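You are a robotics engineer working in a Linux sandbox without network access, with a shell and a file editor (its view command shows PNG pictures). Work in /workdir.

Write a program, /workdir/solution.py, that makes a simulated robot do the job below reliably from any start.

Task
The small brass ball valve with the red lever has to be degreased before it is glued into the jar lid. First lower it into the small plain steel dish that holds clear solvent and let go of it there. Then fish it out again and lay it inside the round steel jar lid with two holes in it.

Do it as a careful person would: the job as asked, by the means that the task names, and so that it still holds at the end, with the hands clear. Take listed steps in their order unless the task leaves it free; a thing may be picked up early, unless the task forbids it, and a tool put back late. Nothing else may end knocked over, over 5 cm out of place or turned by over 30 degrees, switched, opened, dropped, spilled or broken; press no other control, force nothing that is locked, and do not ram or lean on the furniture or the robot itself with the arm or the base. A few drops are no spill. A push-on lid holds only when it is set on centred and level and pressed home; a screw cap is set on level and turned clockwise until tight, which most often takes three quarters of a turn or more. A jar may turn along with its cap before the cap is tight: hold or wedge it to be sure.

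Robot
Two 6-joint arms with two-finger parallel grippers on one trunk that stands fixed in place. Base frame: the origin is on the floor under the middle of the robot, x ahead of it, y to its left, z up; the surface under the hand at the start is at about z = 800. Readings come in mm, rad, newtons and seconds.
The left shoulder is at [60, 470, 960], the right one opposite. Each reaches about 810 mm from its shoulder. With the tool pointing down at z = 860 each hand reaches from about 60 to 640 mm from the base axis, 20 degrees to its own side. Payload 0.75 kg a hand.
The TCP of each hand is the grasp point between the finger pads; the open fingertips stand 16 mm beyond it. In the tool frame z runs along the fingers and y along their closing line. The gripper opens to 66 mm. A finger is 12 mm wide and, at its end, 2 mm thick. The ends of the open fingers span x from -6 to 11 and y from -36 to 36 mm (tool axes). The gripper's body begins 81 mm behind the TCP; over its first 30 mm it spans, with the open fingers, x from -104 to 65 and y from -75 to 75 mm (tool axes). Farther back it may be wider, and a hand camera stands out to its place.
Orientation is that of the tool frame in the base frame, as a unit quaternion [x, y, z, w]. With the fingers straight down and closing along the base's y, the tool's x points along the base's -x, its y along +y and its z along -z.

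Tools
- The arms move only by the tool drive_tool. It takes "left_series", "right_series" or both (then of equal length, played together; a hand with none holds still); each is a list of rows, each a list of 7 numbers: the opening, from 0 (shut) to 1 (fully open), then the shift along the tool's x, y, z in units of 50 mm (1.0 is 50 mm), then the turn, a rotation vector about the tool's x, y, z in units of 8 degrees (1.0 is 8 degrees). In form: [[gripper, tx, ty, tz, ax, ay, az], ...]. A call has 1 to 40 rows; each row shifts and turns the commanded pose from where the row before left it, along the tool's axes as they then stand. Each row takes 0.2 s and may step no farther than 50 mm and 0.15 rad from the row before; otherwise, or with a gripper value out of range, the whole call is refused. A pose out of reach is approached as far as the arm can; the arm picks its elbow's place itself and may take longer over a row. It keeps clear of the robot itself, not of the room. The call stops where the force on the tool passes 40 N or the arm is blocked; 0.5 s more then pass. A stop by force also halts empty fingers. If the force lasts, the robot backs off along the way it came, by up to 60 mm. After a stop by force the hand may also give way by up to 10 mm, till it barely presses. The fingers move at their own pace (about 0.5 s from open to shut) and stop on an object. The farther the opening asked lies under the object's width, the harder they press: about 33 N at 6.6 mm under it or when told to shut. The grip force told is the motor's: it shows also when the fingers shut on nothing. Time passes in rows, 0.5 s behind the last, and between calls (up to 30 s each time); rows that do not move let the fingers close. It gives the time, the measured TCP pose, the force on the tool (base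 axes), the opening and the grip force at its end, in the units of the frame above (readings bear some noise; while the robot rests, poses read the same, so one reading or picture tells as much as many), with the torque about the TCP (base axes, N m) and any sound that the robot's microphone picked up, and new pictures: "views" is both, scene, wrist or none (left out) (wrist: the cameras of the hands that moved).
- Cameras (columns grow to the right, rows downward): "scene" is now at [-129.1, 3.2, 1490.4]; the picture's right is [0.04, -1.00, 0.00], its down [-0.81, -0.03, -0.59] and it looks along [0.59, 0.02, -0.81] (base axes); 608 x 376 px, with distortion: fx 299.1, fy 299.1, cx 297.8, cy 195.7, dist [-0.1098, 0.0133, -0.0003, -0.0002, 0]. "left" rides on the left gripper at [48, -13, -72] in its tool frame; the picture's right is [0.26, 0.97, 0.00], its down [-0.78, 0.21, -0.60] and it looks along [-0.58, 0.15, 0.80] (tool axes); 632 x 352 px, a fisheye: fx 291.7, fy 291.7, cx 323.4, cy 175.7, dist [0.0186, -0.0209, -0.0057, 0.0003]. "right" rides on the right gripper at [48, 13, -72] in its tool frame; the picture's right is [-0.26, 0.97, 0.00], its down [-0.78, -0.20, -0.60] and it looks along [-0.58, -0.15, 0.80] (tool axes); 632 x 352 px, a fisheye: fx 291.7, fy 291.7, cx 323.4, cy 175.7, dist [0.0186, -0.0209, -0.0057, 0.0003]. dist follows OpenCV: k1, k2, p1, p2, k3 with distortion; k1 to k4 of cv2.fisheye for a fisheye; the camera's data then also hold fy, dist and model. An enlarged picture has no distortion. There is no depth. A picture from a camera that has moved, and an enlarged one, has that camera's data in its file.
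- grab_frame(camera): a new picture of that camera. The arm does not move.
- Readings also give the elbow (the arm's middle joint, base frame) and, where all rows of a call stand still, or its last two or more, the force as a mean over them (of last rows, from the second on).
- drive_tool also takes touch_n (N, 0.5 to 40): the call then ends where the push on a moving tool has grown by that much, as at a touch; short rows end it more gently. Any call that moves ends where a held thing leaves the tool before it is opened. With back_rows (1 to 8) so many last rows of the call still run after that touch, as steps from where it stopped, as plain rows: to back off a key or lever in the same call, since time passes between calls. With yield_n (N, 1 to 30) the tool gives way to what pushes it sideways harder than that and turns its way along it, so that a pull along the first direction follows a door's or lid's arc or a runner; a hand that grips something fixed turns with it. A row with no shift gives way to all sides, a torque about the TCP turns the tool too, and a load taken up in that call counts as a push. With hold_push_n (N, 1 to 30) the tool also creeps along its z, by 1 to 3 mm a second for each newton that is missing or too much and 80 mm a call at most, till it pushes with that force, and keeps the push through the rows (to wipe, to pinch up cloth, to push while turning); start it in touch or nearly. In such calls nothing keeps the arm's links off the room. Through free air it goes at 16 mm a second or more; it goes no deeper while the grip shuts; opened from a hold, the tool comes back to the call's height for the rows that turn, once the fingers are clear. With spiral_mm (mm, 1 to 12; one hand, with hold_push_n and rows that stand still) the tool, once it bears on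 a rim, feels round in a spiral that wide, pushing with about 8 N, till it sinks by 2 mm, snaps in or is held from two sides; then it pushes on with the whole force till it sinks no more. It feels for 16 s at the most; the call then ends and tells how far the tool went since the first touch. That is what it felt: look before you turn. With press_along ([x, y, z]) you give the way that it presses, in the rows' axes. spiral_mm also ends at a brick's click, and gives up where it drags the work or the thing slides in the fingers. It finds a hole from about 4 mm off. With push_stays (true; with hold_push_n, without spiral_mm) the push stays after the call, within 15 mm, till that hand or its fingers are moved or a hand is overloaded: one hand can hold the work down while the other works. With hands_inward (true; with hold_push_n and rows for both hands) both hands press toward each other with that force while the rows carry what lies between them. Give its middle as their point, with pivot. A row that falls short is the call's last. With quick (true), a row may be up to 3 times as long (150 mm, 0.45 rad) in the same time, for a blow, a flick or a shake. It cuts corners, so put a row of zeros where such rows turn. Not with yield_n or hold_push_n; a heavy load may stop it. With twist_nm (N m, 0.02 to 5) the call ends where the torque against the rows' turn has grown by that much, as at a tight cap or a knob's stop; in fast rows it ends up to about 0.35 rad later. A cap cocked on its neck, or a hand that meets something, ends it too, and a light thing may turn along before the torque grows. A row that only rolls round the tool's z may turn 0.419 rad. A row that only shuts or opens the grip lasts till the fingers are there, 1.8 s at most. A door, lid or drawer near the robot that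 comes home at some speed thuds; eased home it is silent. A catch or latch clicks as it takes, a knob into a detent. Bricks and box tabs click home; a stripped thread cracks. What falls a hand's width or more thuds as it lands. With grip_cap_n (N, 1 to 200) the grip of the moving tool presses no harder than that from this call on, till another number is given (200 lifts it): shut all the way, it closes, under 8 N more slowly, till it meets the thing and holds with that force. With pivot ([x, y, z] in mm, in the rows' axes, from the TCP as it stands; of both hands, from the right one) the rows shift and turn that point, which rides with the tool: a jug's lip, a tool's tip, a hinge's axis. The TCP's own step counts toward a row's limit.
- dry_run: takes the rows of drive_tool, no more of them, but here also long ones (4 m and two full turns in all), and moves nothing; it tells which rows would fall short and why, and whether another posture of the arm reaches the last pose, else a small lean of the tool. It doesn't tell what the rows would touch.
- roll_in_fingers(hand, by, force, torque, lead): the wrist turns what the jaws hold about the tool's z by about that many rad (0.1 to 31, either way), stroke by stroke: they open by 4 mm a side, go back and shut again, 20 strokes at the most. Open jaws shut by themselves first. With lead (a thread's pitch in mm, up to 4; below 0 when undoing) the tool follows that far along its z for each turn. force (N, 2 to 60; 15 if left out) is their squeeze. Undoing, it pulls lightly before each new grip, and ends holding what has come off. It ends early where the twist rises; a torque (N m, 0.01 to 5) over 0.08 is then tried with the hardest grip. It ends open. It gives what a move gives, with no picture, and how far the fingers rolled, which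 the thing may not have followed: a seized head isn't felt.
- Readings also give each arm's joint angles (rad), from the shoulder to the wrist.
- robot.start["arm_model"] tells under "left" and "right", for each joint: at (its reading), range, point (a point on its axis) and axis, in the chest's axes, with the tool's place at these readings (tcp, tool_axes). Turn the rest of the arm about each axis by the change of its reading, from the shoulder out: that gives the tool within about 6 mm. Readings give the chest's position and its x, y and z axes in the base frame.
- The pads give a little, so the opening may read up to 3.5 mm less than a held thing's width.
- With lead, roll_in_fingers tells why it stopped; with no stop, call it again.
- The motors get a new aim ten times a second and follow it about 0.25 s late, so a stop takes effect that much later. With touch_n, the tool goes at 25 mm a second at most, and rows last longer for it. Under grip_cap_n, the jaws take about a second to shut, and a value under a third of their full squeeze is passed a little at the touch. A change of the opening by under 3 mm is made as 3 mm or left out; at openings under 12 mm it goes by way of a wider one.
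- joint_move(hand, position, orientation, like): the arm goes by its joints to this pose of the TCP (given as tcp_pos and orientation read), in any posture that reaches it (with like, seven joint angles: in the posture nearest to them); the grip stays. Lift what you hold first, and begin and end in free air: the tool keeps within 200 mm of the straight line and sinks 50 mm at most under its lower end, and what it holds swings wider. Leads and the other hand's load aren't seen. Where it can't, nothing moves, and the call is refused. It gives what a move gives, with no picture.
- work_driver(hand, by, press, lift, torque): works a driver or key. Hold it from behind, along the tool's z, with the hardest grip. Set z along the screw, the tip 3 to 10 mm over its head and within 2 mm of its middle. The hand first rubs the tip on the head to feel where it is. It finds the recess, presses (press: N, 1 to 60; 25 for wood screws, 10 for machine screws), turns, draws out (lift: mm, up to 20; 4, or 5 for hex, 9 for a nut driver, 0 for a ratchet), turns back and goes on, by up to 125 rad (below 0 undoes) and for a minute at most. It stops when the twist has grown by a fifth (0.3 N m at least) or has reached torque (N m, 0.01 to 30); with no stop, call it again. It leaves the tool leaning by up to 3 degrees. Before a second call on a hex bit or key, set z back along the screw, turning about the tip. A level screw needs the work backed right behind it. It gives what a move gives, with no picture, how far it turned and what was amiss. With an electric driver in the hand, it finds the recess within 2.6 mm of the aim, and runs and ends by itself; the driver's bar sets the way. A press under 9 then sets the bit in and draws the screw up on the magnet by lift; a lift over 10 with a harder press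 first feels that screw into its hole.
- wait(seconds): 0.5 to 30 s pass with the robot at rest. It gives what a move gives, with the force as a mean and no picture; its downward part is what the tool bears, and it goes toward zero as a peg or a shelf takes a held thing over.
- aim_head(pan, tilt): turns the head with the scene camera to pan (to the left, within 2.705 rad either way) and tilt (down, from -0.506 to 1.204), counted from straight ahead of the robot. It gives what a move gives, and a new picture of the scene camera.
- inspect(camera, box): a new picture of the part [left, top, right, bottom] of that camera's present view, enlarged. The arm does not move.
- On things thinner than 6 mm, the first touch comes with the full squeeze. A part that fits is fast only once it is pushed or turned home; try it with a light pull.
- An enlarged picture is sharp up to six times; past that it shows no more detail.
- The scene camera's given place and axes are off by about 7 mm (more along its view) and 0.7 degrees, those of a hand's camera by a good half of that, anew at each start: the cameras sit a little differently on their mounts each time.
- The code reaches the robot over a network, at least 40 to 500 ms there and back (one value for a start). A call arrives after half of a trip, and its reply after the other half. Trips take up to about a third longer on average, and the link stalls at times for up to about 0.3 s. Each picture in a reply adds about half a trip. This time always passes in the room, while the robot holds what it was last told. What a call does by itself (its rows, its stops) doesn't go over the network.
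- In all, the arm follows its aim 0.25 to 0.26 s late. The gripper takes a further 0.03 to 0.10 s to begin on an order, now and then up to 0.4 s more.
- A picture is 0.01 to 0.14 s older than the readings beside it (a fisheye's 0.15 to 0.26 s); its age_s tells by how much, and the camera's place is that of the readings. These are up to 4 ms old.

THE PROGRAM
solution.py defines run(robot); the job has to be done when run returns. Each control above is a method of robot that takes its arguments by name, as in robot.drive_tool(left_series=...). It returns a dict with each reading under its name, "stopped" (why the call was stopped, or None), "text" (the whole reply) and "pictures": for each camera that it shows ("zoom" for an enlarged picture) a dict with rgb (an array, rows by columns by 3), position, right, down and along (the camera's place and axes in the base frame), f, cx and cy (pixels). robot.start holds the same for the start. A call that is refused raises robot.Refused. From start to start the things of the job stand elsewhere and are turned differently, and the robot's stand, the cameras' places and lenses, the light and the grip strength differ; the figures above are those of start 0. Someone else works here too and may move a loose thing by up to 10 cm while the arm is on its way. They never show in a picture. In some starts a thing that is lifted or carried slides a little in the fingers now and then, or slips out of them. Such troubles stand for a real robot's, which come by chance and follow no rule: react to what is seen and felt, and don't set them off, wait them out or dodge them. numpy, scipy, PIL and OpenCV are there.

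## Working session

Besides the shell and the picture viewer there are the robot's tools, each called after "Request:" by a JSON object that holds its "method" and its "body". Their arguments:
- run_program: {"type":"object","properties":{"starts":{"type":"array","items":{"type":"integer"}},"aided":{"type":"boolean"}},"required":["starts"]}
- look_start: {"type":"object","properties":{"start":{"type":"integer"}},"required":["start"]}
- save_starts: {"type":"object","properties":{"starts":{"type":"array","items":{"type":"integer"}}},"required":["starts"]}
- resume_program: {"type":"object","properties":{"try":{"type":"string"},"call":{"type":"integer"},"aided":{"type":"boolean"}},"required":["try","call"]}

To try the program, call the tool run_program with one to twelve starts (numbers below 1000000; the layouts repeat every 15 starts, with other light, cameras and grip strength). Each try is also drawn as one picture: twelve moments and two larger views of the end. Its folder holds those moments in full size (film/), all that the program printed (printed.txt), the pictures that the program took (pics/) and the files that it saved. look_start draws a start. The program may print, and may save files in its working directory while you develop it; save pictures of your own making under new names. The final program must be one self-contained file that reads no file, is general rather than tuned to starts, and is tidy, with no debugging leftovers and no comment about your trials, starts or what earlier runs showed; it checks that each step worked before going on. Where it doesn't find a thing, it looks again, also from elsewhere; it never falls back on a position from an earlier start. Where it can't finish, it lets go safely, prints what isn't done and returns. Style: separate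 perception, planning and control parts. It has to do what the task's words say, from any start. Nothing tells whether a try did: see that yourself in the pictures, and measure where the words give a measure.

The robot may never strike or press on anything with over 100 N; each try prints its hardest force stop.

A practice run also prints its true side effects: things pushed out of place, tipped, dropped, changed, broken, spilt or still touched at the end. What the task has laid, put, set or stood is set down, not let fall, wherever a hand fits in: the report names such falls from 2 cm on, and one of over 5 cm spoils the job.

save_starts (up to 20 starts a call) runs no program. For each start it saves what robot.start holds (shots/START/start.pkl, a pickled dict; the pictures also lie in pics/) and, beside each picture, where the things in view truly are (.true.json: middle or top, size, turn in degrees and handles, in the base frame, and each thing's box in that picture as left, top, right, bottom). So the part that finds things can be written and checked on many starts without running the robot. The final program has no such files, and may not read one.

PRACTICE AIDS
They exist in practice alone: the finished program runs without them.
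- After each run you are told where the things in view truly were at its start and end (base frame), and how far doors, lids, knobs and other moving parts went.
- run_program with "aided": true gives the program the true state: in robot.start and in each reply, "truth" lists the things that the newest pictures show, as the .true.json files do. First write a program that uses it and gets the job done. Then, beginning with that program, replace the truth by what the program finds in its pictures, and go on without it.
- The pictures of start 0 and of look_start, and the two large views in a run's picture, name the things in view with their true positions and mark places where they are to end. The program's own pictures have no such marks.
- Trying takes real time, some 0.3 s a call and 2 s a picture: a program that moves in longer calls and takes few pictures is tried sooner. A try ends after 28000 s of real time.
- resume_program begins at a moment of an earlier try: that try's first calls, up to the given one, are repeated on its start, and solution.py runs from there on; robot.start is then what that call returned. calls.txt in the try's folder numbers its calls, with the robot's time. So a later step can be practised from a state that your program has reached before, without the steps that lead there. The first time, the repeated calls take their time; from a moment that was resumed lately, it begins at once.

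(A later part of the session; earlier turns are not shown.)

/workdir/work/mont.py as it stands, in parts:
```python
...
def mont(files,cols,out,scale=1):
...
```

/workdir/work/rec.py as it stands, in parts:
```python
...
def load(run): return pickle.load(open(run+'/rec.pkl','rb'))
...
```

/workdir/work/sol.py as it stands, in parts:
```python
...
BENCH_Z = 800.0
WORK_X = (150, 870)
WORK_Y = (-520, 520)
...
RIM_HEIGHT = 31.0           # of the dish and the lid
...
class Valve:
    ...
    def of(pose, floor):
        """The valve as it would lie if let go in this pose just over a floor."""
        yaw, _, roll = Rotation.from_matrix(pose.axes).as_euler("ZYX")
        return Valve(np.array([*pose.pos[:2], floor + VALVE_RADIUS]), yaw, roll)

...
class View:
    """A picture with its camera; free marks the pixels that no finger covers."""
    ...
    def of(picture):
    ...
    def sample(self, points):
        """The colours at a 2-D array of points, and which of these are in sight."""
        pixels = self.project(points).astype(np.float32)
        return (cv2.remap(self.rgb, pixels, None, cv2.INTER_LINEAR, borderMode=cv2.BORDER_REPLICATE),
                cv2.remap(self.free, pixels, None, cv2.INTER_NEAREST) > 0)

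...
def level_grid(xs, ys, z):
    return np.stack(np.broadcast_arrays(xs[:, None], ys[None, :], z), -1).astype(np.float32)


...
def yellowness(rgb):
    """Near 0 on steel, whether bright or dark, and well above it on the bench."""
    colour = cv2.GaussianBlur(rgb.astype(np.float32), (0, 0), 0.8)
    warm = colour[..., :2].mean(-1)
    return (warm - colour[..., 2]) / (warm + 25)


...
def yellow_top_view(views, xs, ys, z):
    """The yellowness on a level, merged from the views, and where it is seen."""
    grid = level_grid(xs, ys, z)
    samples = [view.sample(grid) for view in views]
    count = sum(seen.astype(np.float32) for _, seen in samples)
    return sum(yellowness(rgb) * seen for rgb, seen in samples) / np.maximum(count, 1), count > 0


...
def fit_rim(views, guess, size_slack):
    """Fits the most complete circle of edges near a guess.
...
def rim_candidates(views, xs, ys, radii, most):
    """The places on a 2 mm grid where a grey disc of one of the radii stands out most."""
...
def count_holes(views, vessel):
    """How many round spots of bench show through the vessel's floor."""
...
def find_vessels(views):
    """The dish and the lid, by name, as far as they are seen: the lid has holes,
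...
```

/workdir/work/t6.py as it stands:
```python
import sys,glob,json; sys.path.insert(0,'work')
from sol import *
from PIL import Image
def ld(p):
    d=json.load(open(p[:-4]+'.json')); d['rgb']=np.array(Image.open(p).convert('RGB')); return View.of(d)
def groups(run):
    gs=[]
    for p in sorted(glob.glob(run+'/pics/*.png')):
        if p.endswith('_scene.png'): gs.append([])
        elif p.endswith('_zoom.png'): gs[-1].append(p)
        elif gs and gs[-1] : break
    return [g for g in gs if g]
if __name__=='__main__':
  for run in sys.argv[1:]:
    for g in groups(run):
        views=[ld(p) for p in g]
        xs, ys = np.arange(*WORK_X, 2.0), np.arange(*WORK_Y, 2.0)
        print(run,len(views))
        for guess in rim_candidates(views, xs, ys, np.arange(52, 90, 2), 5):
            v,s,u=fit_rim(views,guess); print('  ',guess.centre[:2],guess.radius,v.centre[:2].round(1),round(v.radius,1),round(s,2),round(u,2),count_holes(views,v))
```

Request:
{"method": "run_program", "body": {"starts": [1037,2048,3059,4170,5281,6392,7403,8514,9625,10736,11847,12958]}}

```text
start 1037: the program ran to its end; ended at 136 s after 79 calls; force stops 0; side effects: none; picture: runs/020_start1037/film.png
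truly, at the start (base frame, mm): 
truly, at the end (base frame, mm): brass ball valve middle [317.0, -45.0, 810.0], turned -89.0 degrees; steel solvent dish middle [408.0, 220.0, 816.0], turned -109.0 degrees; steel jar lid middle [320.0, -46.0, 815.0], turned -8.0 degrees; brass lock nut middle [445.0, 610.0, 803.0], turned -50.0 degrees; sandpaper scrap middle [478.0, 578.0, 801.0], its own corners [[437.0, 575.0, 800.0], [471.0, 537.0, 805.0], [520.0, 581.0, 802.0], [485.0, 620.0, 802.0]], 100% lying open; blue shop towel middle [605.0, -411.0, 811.0], its own corners [[544.0, -351.0, 803.0], [540.0, -363.0, 808.0], [524.0, -373.0, 810.0], [544.0, -352.0, 818.0]], 29% lying open; hand brush middle [547.0, -743.0, 818.0], turned -86.0 degrees
truly, parts that move: red valve lever turns from 90 (shut) to 0 (open) degrees: 24.1 at the start, 24.1 to 24.1 on the way, 24.1 at the end
Done: the valve has been in the solvent and lies in the lid.

start 2048: the program ran to its end; ended at 140 s after 74 calls; force stops 0; side effects: none; picture: runs/020_start2048/film.png
truly, at the start (base frame, mm): 
truly, at the end (base frame, mm): brass ball valve middle [307.0, -97.0, 810.0], turned -119.0 degrees; steel solvent dish middle [431.0, 234.0, 816.0], turned 121.0 degrees; steel jar lid middle [312.0, -102.0, 815.0], turned -3.0 degrees; brass lock nut middle [445.0, 610.0, 803.0], turned -50.0 degrees; sandpaper scrap middle [478.0, 578.0, 801.0], its own corners [[437.0, 575.0, 800.0], [471.0, 537.0, 805.0], [520.0, 581.0, 802.0], [485.0, 620.0, 802.0]], 100% lying open; blue shop towel middle [605.0, -411.0, 811.0], its own corners [[544.0, -351.0, 803.0], [540.0, -363.0, 808.0], [524.0, -373.0, 810.0], [544.0, -352.0, 818.0]], 29% lying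 open; hand brush middle [547.0, -743.0, 818.0], turned -86.0 degrees
truly, parts that move: red valve lever turns from 90 (shut) to 0 (open) degrees: 24 at the start, 23.9 to 24 on the way, 23.9 at the end
Done: the valve has been in the solvent and lies in the lid.

start 3059: the program ran to its end; ended at 145 s after 74 calls; force stops 0; side effects: none; picture: runs/020_start3059/film.png
truly, at the start (base frame, mm): 
truly, at the end (base frame, mm): 
truly, parts that move: red valve lever turns from 90 (shut) to 0 (open) degrees: 24 at the start, 24 to 24 on the way, 24 at the end
Done: the valve has been in the solvent and lies in the lid.

start 4170: the program ran to its end; ended at 138 s after 74 calls; force stops 0; side effects: none; picture: runs/020_start4170/film.png
truly, at the start (base frame, mm): 
truly, at the end (base frame, mm): 
truly, parts that move: red valve lever turns from 90 (shut) to 0 (open) degrees: 23.9 at the start, 23.9 to 23.9 on the way, 23.9 at the end
Done: the valve has been in the solvent and lies in the lid.

start 5281: the program ran to its end; ended at 125 s after 75 calls; force stops 0; side effects: none; picture: runs/020_start5281/film.png
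truly, at the start (base frame, mm): 
truly, at the end (base frame, mm): 
truly, parts that move: red valve lever turns from 90 (shut) to 0 (open) degrees: 24 at the start, 23.9 to 24 on the way, 23.9 at the end
Done: the valve has been in the solvent and lies in the lid.

start 6392: the program ran to its end; ended at 27 s after 48 calls; force stops 0; side effects: none; picture: runs/020_start6392/film.png
truly, at the start (base frame, mm): 
truly, at the end (base frame, mm): 
Not done: find the valve, the dish and the lid; lower the valve into the solvent; lay it in the lid (the dish and the lid were not both found).

start 7403: the program ran to its end; ended at 163 s after 78 calls; force stops 0; side effects: none; picture: runs/020_start7403/film.png
truly, at the start (base frame, mm): 
truly, at the end (base frame, mm): 
truly, parts that move: red valve lever turns from 90 (shut) to 0 (open) degrees: 24 at the start, 24 to 24 on the way, 24 at the end
Done: the valve has been in the solvent and lies in the lid.

start 8514: the program ran to its end; ended at 135 s after 77 calls; force stops 0; side effects: none; picture: runs/020_start8514/film.png
truly, at the start (base frame, mm): 
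truly, at the end (base frame, mm): 
truly, parts that move: red valve lever turns from 90 (shut) to 0 (open) degrees: 24 at the start, 24 to 24 on the way, 24 at the end
Done: the valve has been in the solvent and lies in the lid.

start 9625: the program ran to its end; ended at 130 s after 76 calls; force stops 0; side effects: none; picture: runs/020_start9625/film.png
truly, at the start (base frame, mm): 
truly, at the end (base frame, mm): brass ball valve middle [297.0, 58.0, 810.0], turned -90.0 degrees; steel solvent dish middle [421.0, 256.0, 816.0], turned 82.0 degrees; steel jar lid middle [301.0, 56.0, 815.0], turned 5.0 degrees; brass lock nut middle [446.0, 610.0, 803.0], turned -50.0 degrees; sandpaper scrap middle [479.0, 578.0, 801.0], its own corners [[437.0, 575.0, 800.0], [471.0, 537.0, 805.0], [520.0, 581.0, 802.0], [485.0, 620.0, 802.0]], 100% lying open; blue shop towel middle [605.0, -411.0, 811.0], its own corners [[544.0, -352.0, 803.0], [540.0, -363.0, 808.0], [524.0, -373.0, 810.0], [544.0, -352.0, 818.0]], 29% lying open; hand brush middle [547.0, -743.0, 818.0], turned -86.0 degrees
truly, parts that move: red valve lever turns from 90 (shut) to 0 (open) degrees: 24 at the start, 24 to 24.1 on the way, 24.1 at the end
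Done: the valve has been in the solvent and lies in the lid.

start 10736: the program ran to its end; ended at 153 s after 75 calls; force stops 0; side effects: none; picture: runs/020_start10736/film.png
truly, at the start (base frame, mm): 
truly, at the end (base frame, mm): 
truly, parts that move: red valve lever turns from 90 (shut) to 0 (open) degrees: 24.1 at the start, 24.1 to 24.1 on the way, 24.1 at the end
Done: the valve has been in the solvent and lies in the lid.

start 11847: the program ran to its end; ended at 128 s after 76 calls; force stops 0; side effects: none; picture: runs/020_start11847/film.png
truly, at the start (base frame, mm): brass ball valve middle [677.0, 121.0, 808.0], turned -90.0 degrees; steel solvent dish middle [452.0, 272.0, 816.0], turned 45.0 degrees; steel jar lid middle [395.0, -73.0, 815.0], turned -3.0 degrees
truly, at the end (base frame, mm): 
truly, parts that move: red valve lever turns from 90 (shut) to 0 (open) degrees: 23.9 at the start, 23.9 to 23.9 on the way, 23.9 at the end
Done: the valve has been in the solvent and lies in the lid.

start 12958: the program ran to its end; ended at 136 s after 76 calls; force stops 0; side effects: none; picture: runs/020_start12958/film.png
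truly, at the start (base frame, mm): 
truly, at the end (base frame, mm): 
Done: the valve has been in the solvent and lies in the lid.
```

```bash
cd /workdir && cat runs/020_start6392/dev.txt | cut -c1-200; ls runs/020_start6392/pics | head -50 | tr '\n' ' '; cat work/t8.py; sed -n 205,228p src/b_perc.py
```

```text
== survey
  #1 t=2 l 8 tip [ 301.1  520.6 1083.1] yaw 0 lean -1 gap 65.9 lag [-1.3 -0.6  1.9] F [12.  1.  9.] grip 0.0 
  #2 t=7 r 19 tip [ 299.2 -521.6 1077.4] yaw 0 lean -1 gap 65.9 lag [0.5 2.2 7.6] F [ 1.  1. -9.] grip 0.0 
    vessels {'dish': (array([406.2, 223.3]), 65.9)}
    vessels {'dish': (array([404.1, 223. ]), 65.8)}
    vessels {'dish': (array([303.3, -44.5]), 63.9)}
== withdraw
000_left.json 000_left.png 000_right.json 000_right.png 000_scene.json 000_scene.png 004_scene.json 004_scene.png 005_zoom.json 005_zoom.png 006_zoom.json 006_zoom.png 007_zoom.json 007_zoom.png 008_zoom.json 008_zoom.png 009_zoom.json 009_zoom.png 010_zoom.json 010_zoom.png 011_zoom.json 011_zoom.png 012_zoom.json 012_zoom.png 013_zoom.json 013_zoom.png 014_zoom.json 014_zoom.png 015_zoom.json 015_zoom.png 016_zoom.json 016_zoom.png 017_scene.json 017_scene.png 018_zoom.json 018_zoom.png 019_zoom.json 019_zoom.png 020_zoom.json 020_zoom.png 021_zoom.json 021_zoom.png 022_zoom.json 022_zoom.png 023_zoom.json 023_zoom.png 024_zoom.json 024_zoom.png 025_zoom.json 025_zoom.png import sys,time; sys.path.insert(0,'work')
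from t6 import *
import sol_old
from multiprocessing import Pool
def f(run):
    g=groups(run)[0]; views=[ld(p) for p in g]
    xs, ys = np.arange(*WORK_X, 2.0), np.arange(*WORK_Y, 2.0)
    s=run[5:]
    for guess in rim_candidates(views, xs, ys, np.arange(52, 90, 2), 5):
        v,a,u=fit_rim(views,guess,9); o,a2,u2=sol_old.fit_rim(views,guess)
        s+=' | d%.1f R%.1f/%.1f %.2f/%.2f h%d'%(flat_distance(v.centre,o.centre),v.radius,o.radius,u,u2,count_holes(views,v))
    return s
with Pool(2) as p:
    for s in p.map(f,sys.argv[1:]): print(s)
def yellow_top_view(views, xs, ys, z):
    """The yellowness on a level, merged from the views, and where it is seen."""
    grid = level_grid(xs, ys, z)
    samples = [view.sample(grid) for view in views]
    count = sum(seen.astype(np.float32) for _, seen in samples)
    return sum(yellowness(rgb) * seen for rgb, seen in samples) / np.maximum(count, 1), count > 0


def rim_edges(views, points, spokes):
    """How sharply steel gives way to bench at points along the spokes, and which are in sight.

    Where the outer wall faces the camera it may mirror something dark instead."""
    edges, in_sight = np.zeros(points.shape[:2]), np.zeros(points.shape[:2], bool)
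    outward_step = np.repeat([[-0.25, 0, 0.25]], [4, 1, 4], 1)
    for view in views:
        rgb, seen = view.sample(points)
        yellower = cv2.filter2D(yellowness(rgb), -1, outward_step)
        darker = -cv2.filter2D(np.log(rgb.mean(-1) + 20), -1, outward_step)
        facing = ((view.pose.pos - points) * spokes[:, None]).sum(-1) > 0
        fresh = (cv2.erode(seen.astype(np.uint8), np.ones((1, 21), np.uint8)) > 0) & ~in_sight
        edges[fresh] = np.maximum(yellower, 0.15 * darker * facing)[fresh]
        in_sight |= fresh
    return edges, in_sight
```

View /workdir/runs/020_start6392/film.png

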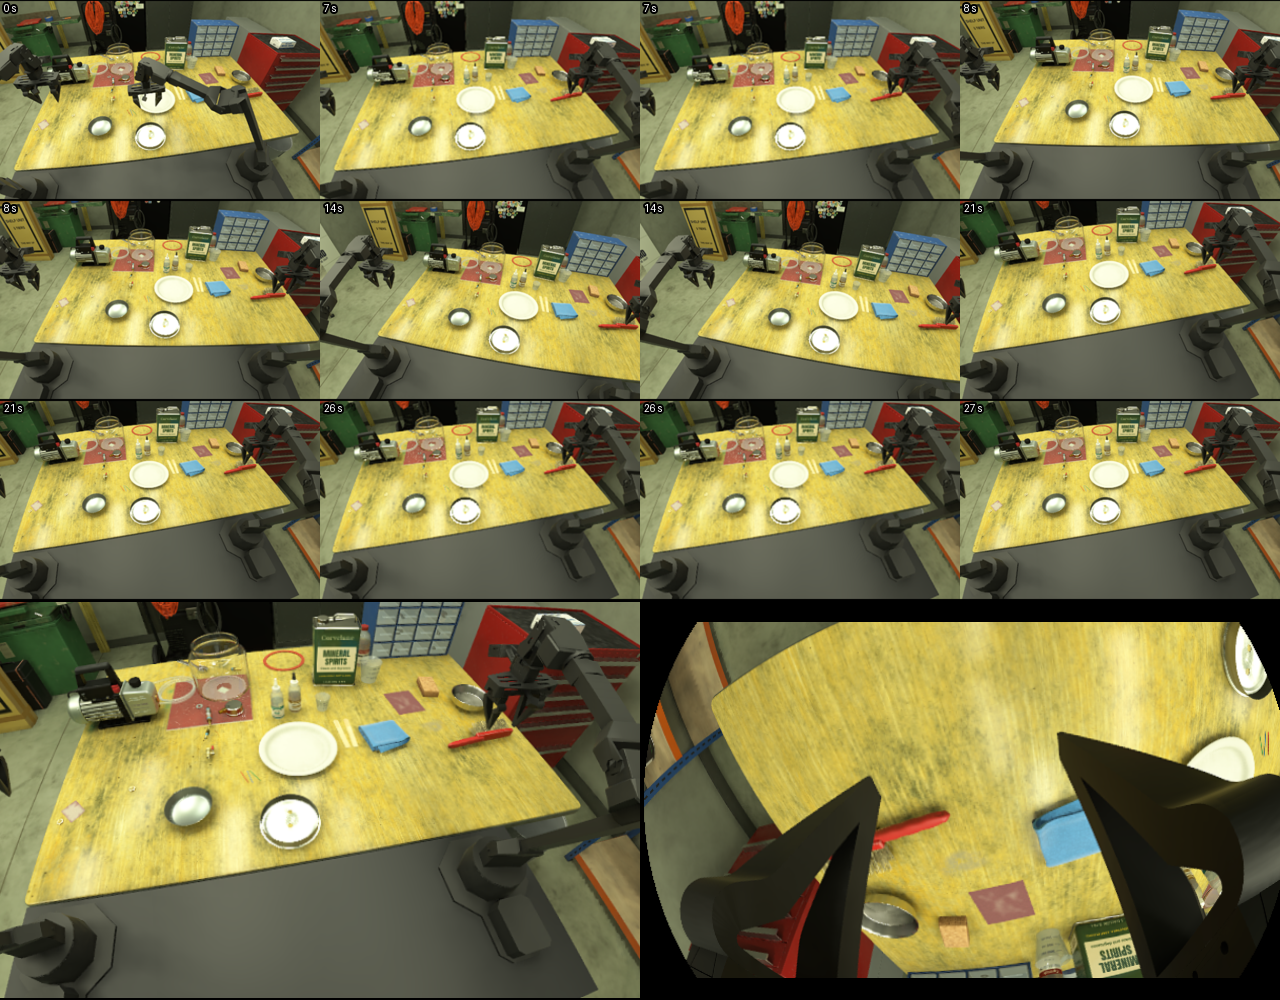

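```bash
cd /workdir && cat work/t6.py | head -30; cat > work/t16.py <<'EOF'
import sys,time; sys.path.insert(0,'work')
from t6 import *
run=sys.argv[1]; ims=[]
for g in groups(run)[:3]:
    views=[ld(p) for p in g]
    xs, ys = np.arange(*WORK_X, 2.0), np.arange(*WORK_Y, 2.0)
    for guess in rim_candidates(views, xs, ys, np.arange(52, 90, 2), 5):
        v,a,u=fit_rim(views,guess,9)
        print(guess.centre[:2],guess.radius,'->',v.centre[:2],'R%.1f in %.2f sup %.2f holes %d'%(v.radius,a,u,count_holes(views,v)))
        if v.centre[0]<460 and a>.6:
            span=np.arange(-110,110,.5)
            grid=level_grid(v.centre[0]-span,v.centre[1]-span,BENCH_Z+RIM_HEIGHT)
            im=np.zeros((440,440,3),np.uint8)
            for w in views:
                rgb,seen=w.sample(grid); im[seen]=rgb[seen]
            y=np.clip(yellowness(im)*400+40,0,255).astype(np.uint8)
            cv2.circle(im,(220,220),int(v.radius*2),(255,0,255),1)
            ims+=[im[...,::-1].copy(),np.dstack([y]*3)]
    print()
mont(ims,4,'work/m.png')
EOF
python3 work/t16.py runs/020_start6392
```

```text
import sys,glob,json; sys.path.insert(0,'work')
from sol import *
from PIL import Image
def ld(p):
    d=json.load(open(p[:-4]+'.json')); d['rgb']=np.array(Image.open(p).convert('RGB')); return View.of(d)
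def groups(run):
    gs=[]
    for p in sorted(glob.glob(run+'/pics/*.png')):
        if p.endswith('_scene.png'): gs.append([])
        elif p.endswith('_zoom.png'): gs[-1].append(p)
        elif gs and gs[-1] : break
    return [g for g in gs if g]
if __name__=='__main__':
  for run in sys.argv[1:]:
    for g in groups(run):
        views=[ld(p) for p in g]
        xs, ys = np.arange(*WORK_X, 2.0), np.arange(*WORK_Y, 2.0)
        print(run,len(views))
        for guess in rim_candidates(views, xs, ys, np.arange(52, 90, 2), 5):
            v,s,u=fit_rim(views,guess); print('  ',guess.centre[:2],guess.radius,v.centre[:2].round(1),round(v.radius,1),round(s,2),round(u,2),count_holes(views,v))
[406. 224.] 66.0 -> [406.18903581 223.30489231] R65.9 in 1.00 sup 1.00 holes 0
[302. -44.] 64.0 -> [315.02060569 -42.96506322] R75.2 in 1.00 sup 0.84 holes 0
[ 566. -392.] 74.0 -> [ 563.70311123 -392.32251195] R74.0 in 1.00 sup 0.41 holes 0
[ 562. -344.] 70.0 -> [ 562.78813098 -344.58203117] R69.2 in 1.00 sup 0.28 holes 0
[ 608. -400.] 54.0 -> [ 592.5367631  -409.74088209] R48.7 in 1.00 sup 0.32 holes 0

[404. 222.] 66.0 -> [404.08156055 222.98830969] R65.8 in 1.00 sup 1.00 holes 0
[302. -42.] 64.0 -> [314.12464437 -42.58686635] R75.0 in 1.00 sup 0.83 holes 0
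[ 564. -390.] 74.0 -> [ 562.66388604 -391.1361544 ] R73.9 in 1.00 sup 0.38 holes 0
[ 562. -344.] 70.0 -> [ 561.89403134 -342.81790038] R69.0 in 1.00 sup 0.29 holes 0
[ 800. -104.] 56.0 -> [ 789.29612134 -102.11498876] R53.6 in 1.00 sup 0.33 holes 0

[408. 224.] 66.0 -> [408.54975758 223.53796277] R66.2 in 1.00 sup 1.00 holes 0
[304. -44.] 64.0 -> [303.28443317 -44.48748833] R63.9 in 1.00 sup 0.75 holes 1
[ 566. -394.] 74.0 -> [ 565.24096124 -393.80792227] R73.8 in 1.00 sup 0.40 holes 0
[ 564. -346.] 70.0 -> [ 564.04306931 -347.03981962] R69.7 in 1.00 sup 0.28 holes 0
[ 608. -402.] 54.0 -> [ 591.4388949  -410.32937526] R49.8 in 1.00 sup 0.30 holes 0
Traceback (most recent call last):
  File "/workdir/work/t16.py", line 20, in <module>
    mont(ims,4,'work/m.png')
    ^^^^
NameError: name 'mont' is not defined
```

```bash
cd /workdir && sed -i 's/^from t6 import \*/from t6 import *\nfrom mont import mont/' work/t16.py && python3 work/t16.py runs/020_start6392 >/dev/null; cat work/mont.py
```

```text
import sys,cv2,numpy as np
def mont(files,cols,out,scale=1):
    ims=[cv2.imread(f) if isinstance(f,str) else f for f in files]
    h=max(i.shape[0] for i in ims);w=max(i.shape[1] for i in ims)
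    rows=(len(ims)+cols-1)//cols
    M=np.zeros((rows*h,cols*w,3),np.uint8)
    for k,i in enumerate(ims):
        M[k//cols*h:k//cols*h+i.shape[0],k%cols*w:k%cols*w+i.shape[1]]=i
    if scale!=1: M=cv2.resize(M,None,fx=scale,fy=scale,interpolation=cv2.INTER_AREA if scale<1 else cv2.INTER_CUBIC)
    cv2.imwrite(out,M)
if __name__=='__main__':
    mont(sys.argv[4:],int(sys.argv[2]),sys.argv[1],float(sys.argv[3]))
```

View /workdir/work/m.png

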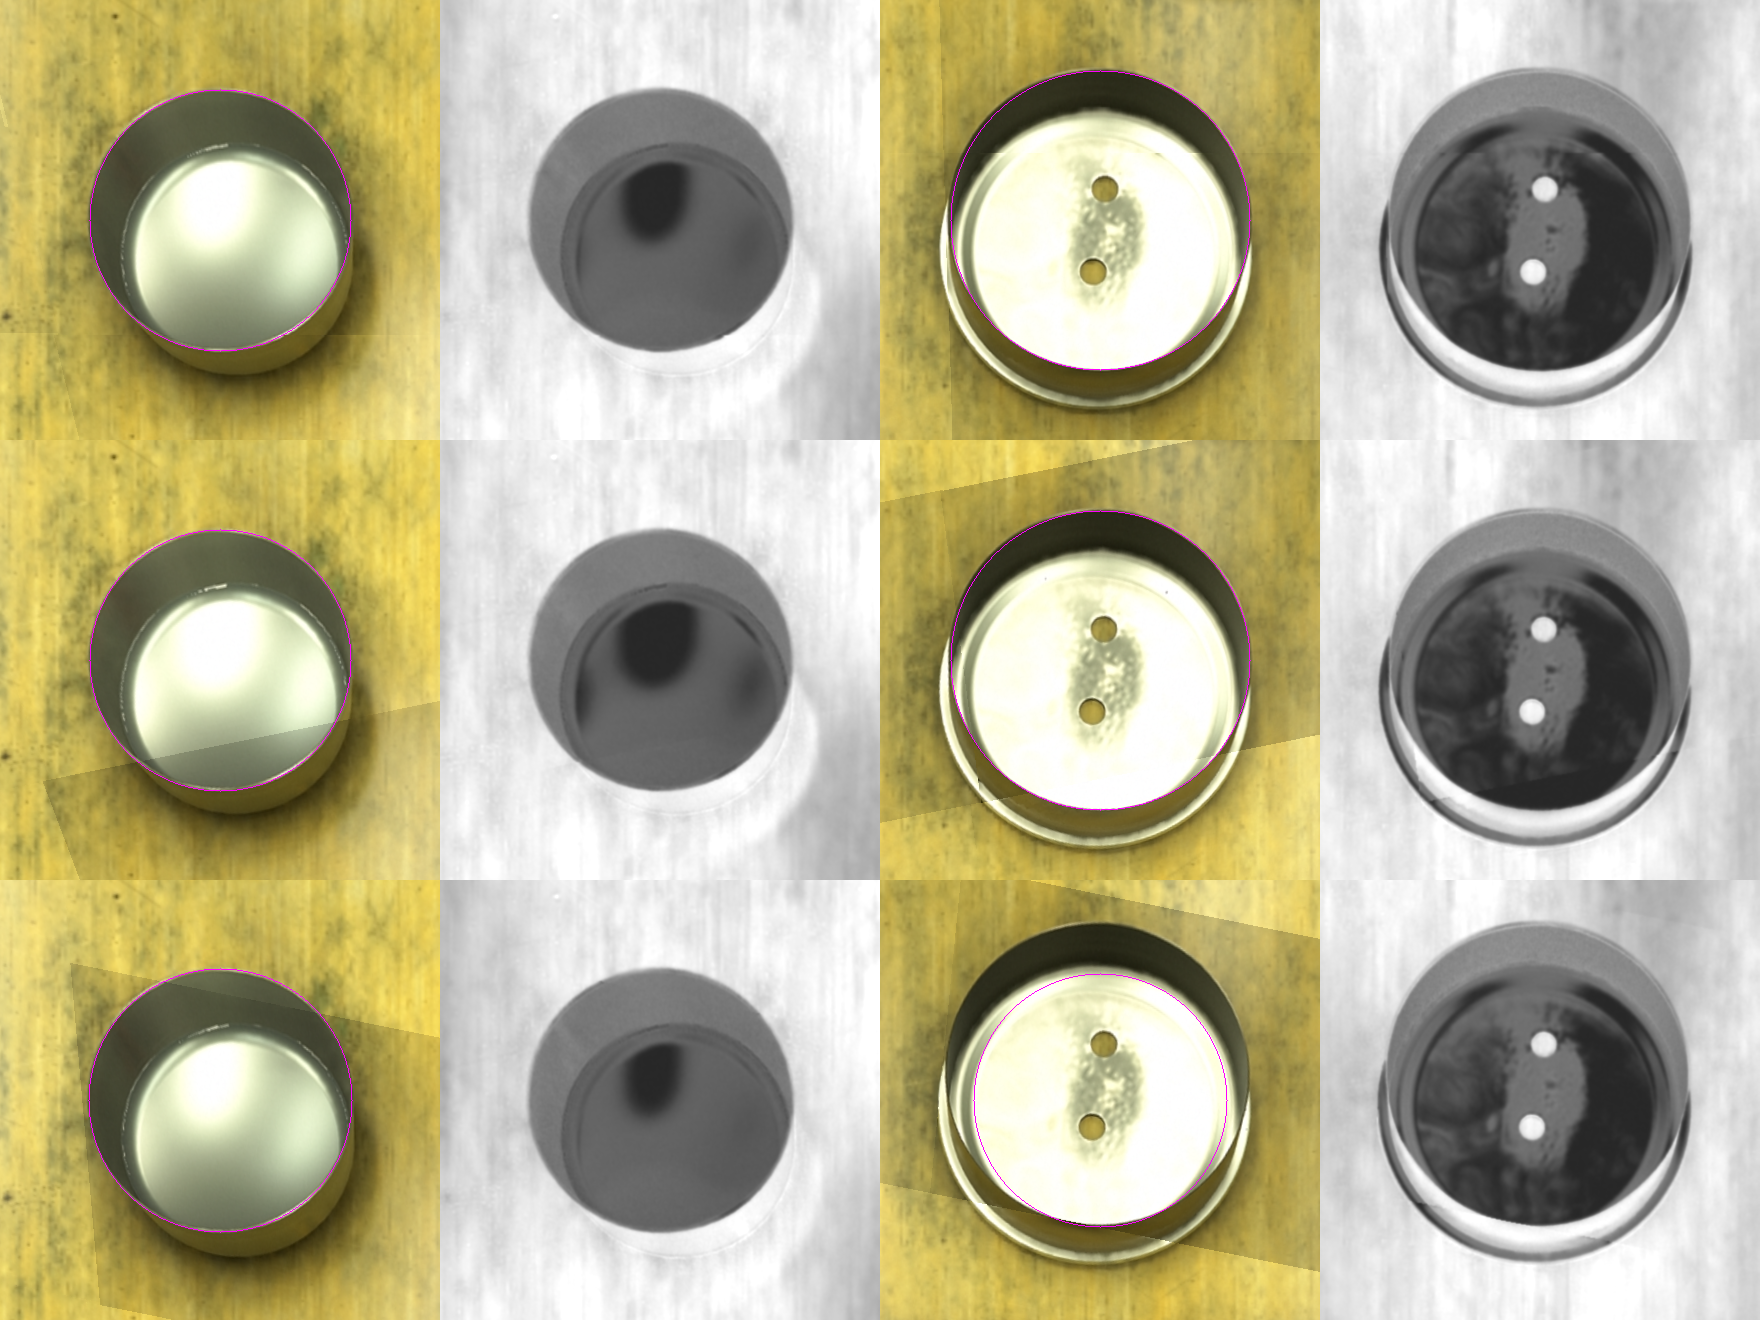

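Request:
{"method": "save_starts", "body": {"starts": [100,101,102,103,104,105,106,107,108,109,110,111,112,113,114,115,116,117,118,119]}}

```text
shots/100: start.pkl, 
shots/101: start.pkl, 
shots/102: start.pkl, 
shots/103: start.pkl, 
shots/104: start.pkl, 
shots/105: start.pkl, 
shots/106: start.pkl, 
shots/107: start.pkl, 
shots/108: start.pkl, 
shots/109: start.pkl, 
shots/110: start.pkl, pics/000_scene.true.json, pics/000_right.true.json, pics/000_left.true.json
shots/111: start.pkl, 
shots/112: start.pkl, 
shots/113: start.pkl, 
shots/114: start.pkl, 
shots/115: start.pkl, 
shots/116: start.pkl, 
shots/117: start.pkl, 
shots/118: start.pkl, 
shots/119: start.pkl, 
```

```bash
cd /workdir && cat > work/t17.py <<'EOF'
import sys,time; sys.path.insert(0,'work')
from t6 import *
seen_starts={}
for run in sorted(glob.glob('runs/01[3-9]_*')+glob.glob('runs/02*')): seen_starts[run.split('start')[1]]=run
def stats(v):
    rgb,seen=v.sample(level_grid(np.arange(250,650,4.),np.arange(-450,450,4.),800.))
    c=rgb[seen].astype(float); y=yellowness(rgb)[seen]
    c=c[y>np.percentile(y,40)]; m=np.median(c,0)
    return 'rgb %3d %3d %3d r/g %.2f b/w %.2f'%(*m,m[0]/m[1],m[2]/m[:2].mean())
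for s,run in sorted(seen_starts.items(),key=lambda p:int(p[0])):
    views=[ld(p) for p in groups(run)[0]]
    ves=find_vessels(views); d=ves['dish']
    xs=d.centre[0]+np.arange(50,60.); ys=d.centre[1]+np.arange(-20,20.)
    wall=np.median(yellow_top_view(views,xs,ys,831.)[0])
    y,sn=yellow_top_view(views,np.arange(250,650,4.),np.arange(-450,450,4.),800.)
    print('%6s'%s,'scene',stats(ld(run+'/pics/000_scene.png')),'| left',stats(ld(run+'/pics/000_left.png')),'| wall %.2f bench %.2f (%.2f)'%(wall,np.median(y[sn]),np.percentile(y[sn],15)))
EOF
python3 work/t17.py
```

```text
     0 scene rgb 178 172  86 r/g 1.03 b/w 0.49 | left rgb 202 196  97 r/g 1.03 b/w 0.49 | wall 0.13 bench 0.42 (0.10)
     1 scene rgb 224 210 107 r/g 1.07 b/w 0.49 | left rgb 189 180  97 r/g 1.05 b/w 0.53 | wall 0.13 bench 0.42 (0.07)
     2 scene rgb 181 173  88 r/g 1.05 b/w 0.50 | left rgb 150 139  66 r/g 1.08 b/w 0.46 | wall 0.11 bench 0.38 (0.06)
     3 scene rgb 198 183  85 r/g 1.08 b/w 0.45 | left rgb 220 206 101 r/g 1.07 b/w 0.47 | wall 0.17 bench 0.44 (0.12)
     4 scene rgb 211 211 108 r/g 1.00 b/w 0.51 | left rgb 229 221 112 r/g 1.04 b/w 0.50 | wall 0.11 bench 0.40 (0.03)
     5 scene rgb 189 175  85 r/g 1.08 b/w 0.47 | left rgb 175 171  88 r/g 1.02 b/w 0.51 | wall 0.14 bench 0.43 (0.16)
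     6 scene rgb 169 164  81 r/g 1.03 b/w 0.49 | left rgb 193 181  88 r/g 1.07 b/w 0.47 | wall 0.11 bench 0.40 (0.06)
     7 scene rgb 199 173  80 r/g 1.15 b/w 0.43 | left rgb 198 187  93 r/g 1.06 b/w 0.48 | wall 0.20 bench 0.47 (0.15)
     8 scene rgb 215 197  97 r/g 1.09 b/w 0.47 | left rgb 231 215 106 r/g 1.07 b/w 0.48 | wall 0.17 bench 0.42 (0.10)
     9 scene rgb 211 183  86 r/g 1.15 b/w 0.44 | left rgb 201 182  89 r/g 1.10 b/w 0.46 | wall 0.19 bench 0.46 (0.15)
    10 scene rgb 170 159  77 r/g 1.07 b/w 0.47 | left rgb 196 196 100 r/g 1.00 b/w 0.51 | wall 0.14 bench 0.42 (0.08)
    11 scene rgb 189 179  83 r/g 1.06 b/w 0.45 | left rgb 201 186  86 r/g 1.08 b/w 0.44 | wall 0.16 bench 0.44 (0.13)
    12 scene rgb 183 171  80 r/g 1.07 b/w 0.45 | left rgb 236 217 109 r/g 1.09 b/w 0.48 | wall 0.14 bench 0.44 (0.16)
    13 scene rgb 187 170  80 r/g 1.10 b/w 0.45 | left rgb 185 173  83 r/g 1.07 b/w 0.46 | wall 0.16 bench 0.44 (0.13)
    14 scene rgb 175 166  83 r/g 1.05 b/w 0.49 | left rgb 160 150  73 r/g 1.07 b/w 0.47 | wall 0.12 bench 0.41 (0.08)
    15 scene rgb 184 172  79 r/g 1.07 b/w 0.44 | left rgb 169 163  78 r/g 1.04 b/w 0.47 | wall 0.17 bench 0.46 (0.14)
    16 scene rgb 164 151  71 r/g 1.09 b/w 0.45 | left rgb 190 181  89 r/g 1.05 b/w 0.48 | wall 0.16 bench 0.44 (0.12)
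    17 scene rgb 176 160  76 r/g 1.10 b/w 0.45 | left rgb 204 186  89 r/g 1.10 b/w 0.46 | wall 0.15 bench 0.42 (0.11)
    21 scene rgb 163 158  78 r/g 1.03 b/w 0.49 | left rgb 173 171  88 r/g 1.01 b/w 0.51 | wall 0.11 bench 0.40 (0.07)
    26 scene rgb 226 209 101 r/g 1.08 b/w 0.46 | left rgb 212 213 110 r/g 1.00 b/w 0.52 | wall 0.16 bench 0.44 (0.17)
    27 scene rgb 178 157  71 r/g 1.13 b/w 0.42 | left rgb 219 193  90 r/g 1.13 b/w 0.44 | wall 0.18 bench 0.47 (0.19)
    28 scene rgb 200 193  99 r/g 1.04 b/w 0.50 | left rgb 209 196 102 r/g 1.07 b/w 0.50 | wall 0.10 bench 0.39 (0.06)
    29 scene rgb 159 147  67 r/g 1.08 b/w 0.44 | left rgb 168 155  72 r/g 1.08 b/w 0.45 | wall 0.16 bench 0.45 (0.14)
    30 scene rgb 157 160  84 r/g 0.98 b/w 0.53 | left rgb 183 176  89 r/g 1.04 b/w 0.50 | wall 0.07 bench 0.38 (0.06)
    31 scene rgb 179 174  89 r/g 1.03 b/w 0.50 | left rgb 172 167  86 r/g 1.03 b/w 0.51 | wall 0.09 bench 0.40 (0.05)
    32 scene rgb 228 210 112 r/g 1.09 b/w 0.51 | left rgb 185 179  90 r/g 1.03 b/w 0.49 | wall 0.11 bench 0.38 (0.04)Traceback (most recent call last):
  File "/workdir/work/t17.py", line 11, in <module>
    views=[ld(p) for p in groups(run)[0]]
                          ~~~~~~~~~~~^^^
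IndexError: list index out of range
```

```bash
cd /workdir && cat > work/t17.py <<'EOF'
import sys,time; sys.path.insert(0,'work')
from t6 import *
import pickle
def stats(v):
    rgb,seen=v.sample(level_grid(np.arange(250,650,4.),np.arange(-450,450,4.),800.))
    c=rgb[seen].astype(float); y=yellowness(rgb)[seen]
    c=c[y>np.percentile(y,40)]; m=np.median(c,0)
    g=v.rgb.mean(-1).astype(np.float32); hp=np.abs(g-cv2.GaussianBlur(g,(0,0),1.0)); lp=np.abs(cv2.GaussianBlur(g,(0,0),1.5)-cv2.GaussianBlur(g,(0,0),4))
    return np.array([m[:2].mean(),m[0]/m[1],m[2]/m[:2].mean(),hp.mean()/lp.mean()])
np.set_printoptions(precision=2,suppress=True,linewidth=200)
rows=[]
for d in sorted(glob.glob('shots/*'),key=lambda p:int(p[6:]))+['runs/020_start6392']:
    if d.startswith('shots'):
        st=pickle.load(open(d+'/start.pkl','rb')); vs=[View.of(st['pictures'][c]) for c in ('scene','left')]
    else: vs=[ld(d+'/pics/000_%s.png'%c) for c in ('scene','left')]
    rows.append((d.split('/')[1],np.r_[stats(vs[0]),stats(vs[1])]))
A=np.array([r for _,r in rows]); names=[n for n,_ in rows]
print(len(rows)); print('min',A.min(0)); print('max',A.max(0)); print(rows[-1])
for k,n in enumerate('sB sRG sBW sSharp lB lRG lBW lSharp'.split()):
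    o=np.argsort(A[:,k]); print(n,[(names[i],round(float(A[i,k]),2)) for i in (*o[:3],*o[-3:])])
EOF
python3 work/t17.py
```

```text
36
min [159.     1.     0.43   0.5  144.5    1.     0.42   0.3 ]
max [222.5    1.15   0.51   0.74 248.5    1.19   0.53   0.67]
('020_start6392', array([222.5 ,   1.11,   0.43,   0.51, 205.5 ,   1.05,   0.46,   0.67]))
sB [('106', 159.0), ('117', 159.5), ('105', 162.0), ('118', 214.0), ('1', 217.0), ('020_start6392', 222.5)]
sRG [('4', 1.0), ('119', 1.02), ('113', 1.03), ('7', 1.15), ('9', 1.15), ('103', 1.15)]
sBW [('106', 0.43), ('7', 0.43), ('020_start6392', 0.43), ('113', 0.5), ('119', 0.51), ('4', 0.51)]
sSharp [('110', 0.5), ('101', 0.5), ('020_start6392', 0.51), ('1', 0.72), ('107', 0.74), ('9', 0.74)]
lB [('2', 144.5), ('104', 151.0), ('101', 152.5), ('12', 226.5), ('114', 228.0), ('108', 248.5)]
lRG [('10', 1.0), ('101', 1.01), ('119', 1.02), ('9', 1.1), ('115', 1.15), ('103', 1.19)]
lBW [('103', 0.42), ('115', 0.43), ('104', 0.44), ('108', 0.51), ('112', 0.52), ('1', 0.53)]
lSharp [('11', 0.3), ('0', 0.33), ('12', 0.33), ('100', 0.6), ('8', 0.61), ('020_start6392', 0.67)]
```

Request:
{"method": "save_starts", "body": {"starts": [120,121,122,123,124,125,126,127,128,129,130,131,132,133,134,135,136,137,138,139]}}

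```text
shots/120: start.pkl, 
shots/121: start.pkl, 
shots/122: start.pkl, 
shots/123: start.pkl, 
shots/124: start.pkl, 
shots/125: start.pkl, 
shots/126: start.pkl, 
shots/127: start.pkl, 
shots/128: start.pkl, 
shots/129: start.pkl, 
shots/130: start.pkl, 
shots/131: start.pkl, 
shots/132: start.pkl, 
shots/133: start.pkl, 
shots/134: start.pkl, 
shots/135: start.pkl, 
shots/136: start.pkl, 
shots/137: start.pkl, 
shots/138: start.pkl, 
shots/139: start.pkl, 
```

Request:
{"method": "save_starts", "body": {"starts": [140,141,142,143,144,145,146,147,148,149,150,151,152,153,154,155,156,157,158,159]}}

```text
shots/140: start.pkl, 
shots/141: start.pkl, 
shots/142: start.pkl, 
shots/143: start.pkl, 
shots/144: start.pkl, 
shots/145: start.pkl, 
shots/146: start.pkl, 
shots/147: start.pkl, pics/000_scene.true.json, pics/000_right.true.json, pics/000_left.true.json
shots/148: start.pkl, 
shots/149: start.pkl, 
shots/150: start.pkl, 
shots/151: start.pkl, 
shots/152: start.pkl, 
shots/153: start.pkl, 
shots/154: start.pkl, 
shots/155: start.pkl, pics/000_scene.true.json, pics/000_right.true.json, pics/000_left.true.json
shots/156: start.pkl, 
shots/157: start.pkl, 
shots/158: start.pkl, 
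shots/159: start.pkl, 
```

Request:
{"method": "save_starts", "body": {"starts": [160,161,162,163,164,165,166,167,168,169,170,171,172,173,174,175,176,177,178,179]}}

```text
shots/160: start.pkl, 
shots/161: start.pkl, 
shots/162: start.pkl, 
shots/163: start.pkl, 
shots/164: start.pkl, 
shots/165: start.pkl, 
shots/166: start.pkl, 
shots/167: start.pkl, 
shots/168: start.pkl, 
shots/169: start.pkl, 
shots/170: start.pkl, 
shots/171: start.pkl, 
shots/172: start.pkl, 
shots/173: start.pkl, 
shots/174: start.pkl, 
shots/175: start.pkl, 
shots/176: start.pkl, 
shots/177: start.pkl, 
shots/178: start.pkl, 
shots/179: start.pkl, 
```

Request:
{"method": "save_starts", "body": {"starts": [180,181,182,183,184,185,186,187,188,189,190,191,192,193,194,195,196,197,198,199]}}

```text
shots/180: start.pkl, 
shots/181: start.pkl, 
shots/182: start.pkl, 
shots/183: start.pkl, 
shots/184: start.pkl, 
shots/185: start.pkl, 
shots/186: start.pkl, 
shots/187: start.pkl, 
shots/188: start.pkl, 
shots/189: start.pkl, 
shots/190: start.pkl, 
shots/191: start.pkl, pics/000_scene.true.json, pics/000_right.true.json, pics/000_left.true.json
shots/192: start.pkl, 
shots/193: start.pkl, 
shots/194: start.pkl, 
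shots/195: start.pkl, 
shots/196: start.pkl, 
shots/197: start.pkl, 
shots/198: start.pkl, 
shots/199: start.pkl, 
```

```bash
cd /workdir && python3 work/t17.py; ls runs/013_start33/pics | wc -l; ls runs/013_start32/pics | wc -l; for r in runs/020_*; do echo -n "$(ls $r/pics | wc -l) "; done; df -h /workdir | tail -1; du -sh runs
```

```text
116
min [139.     0.98   0.42   0.47 144.5    0.98   0.41   0.3 ]
max [224.     1.15   0.53   0.75 250.     1.19   0.55   0.72]
('020_start6392', array([222.5 ,   1.11,   0.43,   0.51, 205.5 ,   1.05,   0.46,   0.67]))
sB [('132', 139.0), ('146', 146.5), ('157', 147.0), ('170', 220.0), ('020_start6392', 222.5), ('140', 224.0)]
sRG [('187', 0.98), ('157', 0.99), ('4', 1.0), ('7', 1.15), ('9', 1.15), ('103', 1.15)]
sBW [('184', 0.42), ('150', 0.42), ('145', 0.42), ('140', 0.52), ('126', 0.52), ('185', 0.53)]
sSharp [('120', 0.47), ('199', 0.48), ('141', 0.48), ('9', 0.74), ('153', 0.75), ('158', 0.75)]
lB [('2', 144.5), ('169', 145.0), ('141', 145.5), ('108', 248.5), ('140', 249.5), ('150', 250.0)]
lRG [('199', 0.98), ('134', 0.98), ('172', 0.99), ('184', 1.15), ('115', 1.15), ('103', 1.19)]
lBW [('179', 0.41), ('103', 0.42), ('192', 0.42), ('185', 0.54), ('170', 0.54), ('140', 0.55)]
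lSharp [('11', 0.3), ('174', 0.31), ('177', 0.33), ('126', 0.68), ('199', 0.69), ('153', 0.72)]
88
100
88 88 88 88 88 88 88 88 98 88 88 88 /dev/vda        252G  8.1G   74G  10% /
6.3G	runs
```

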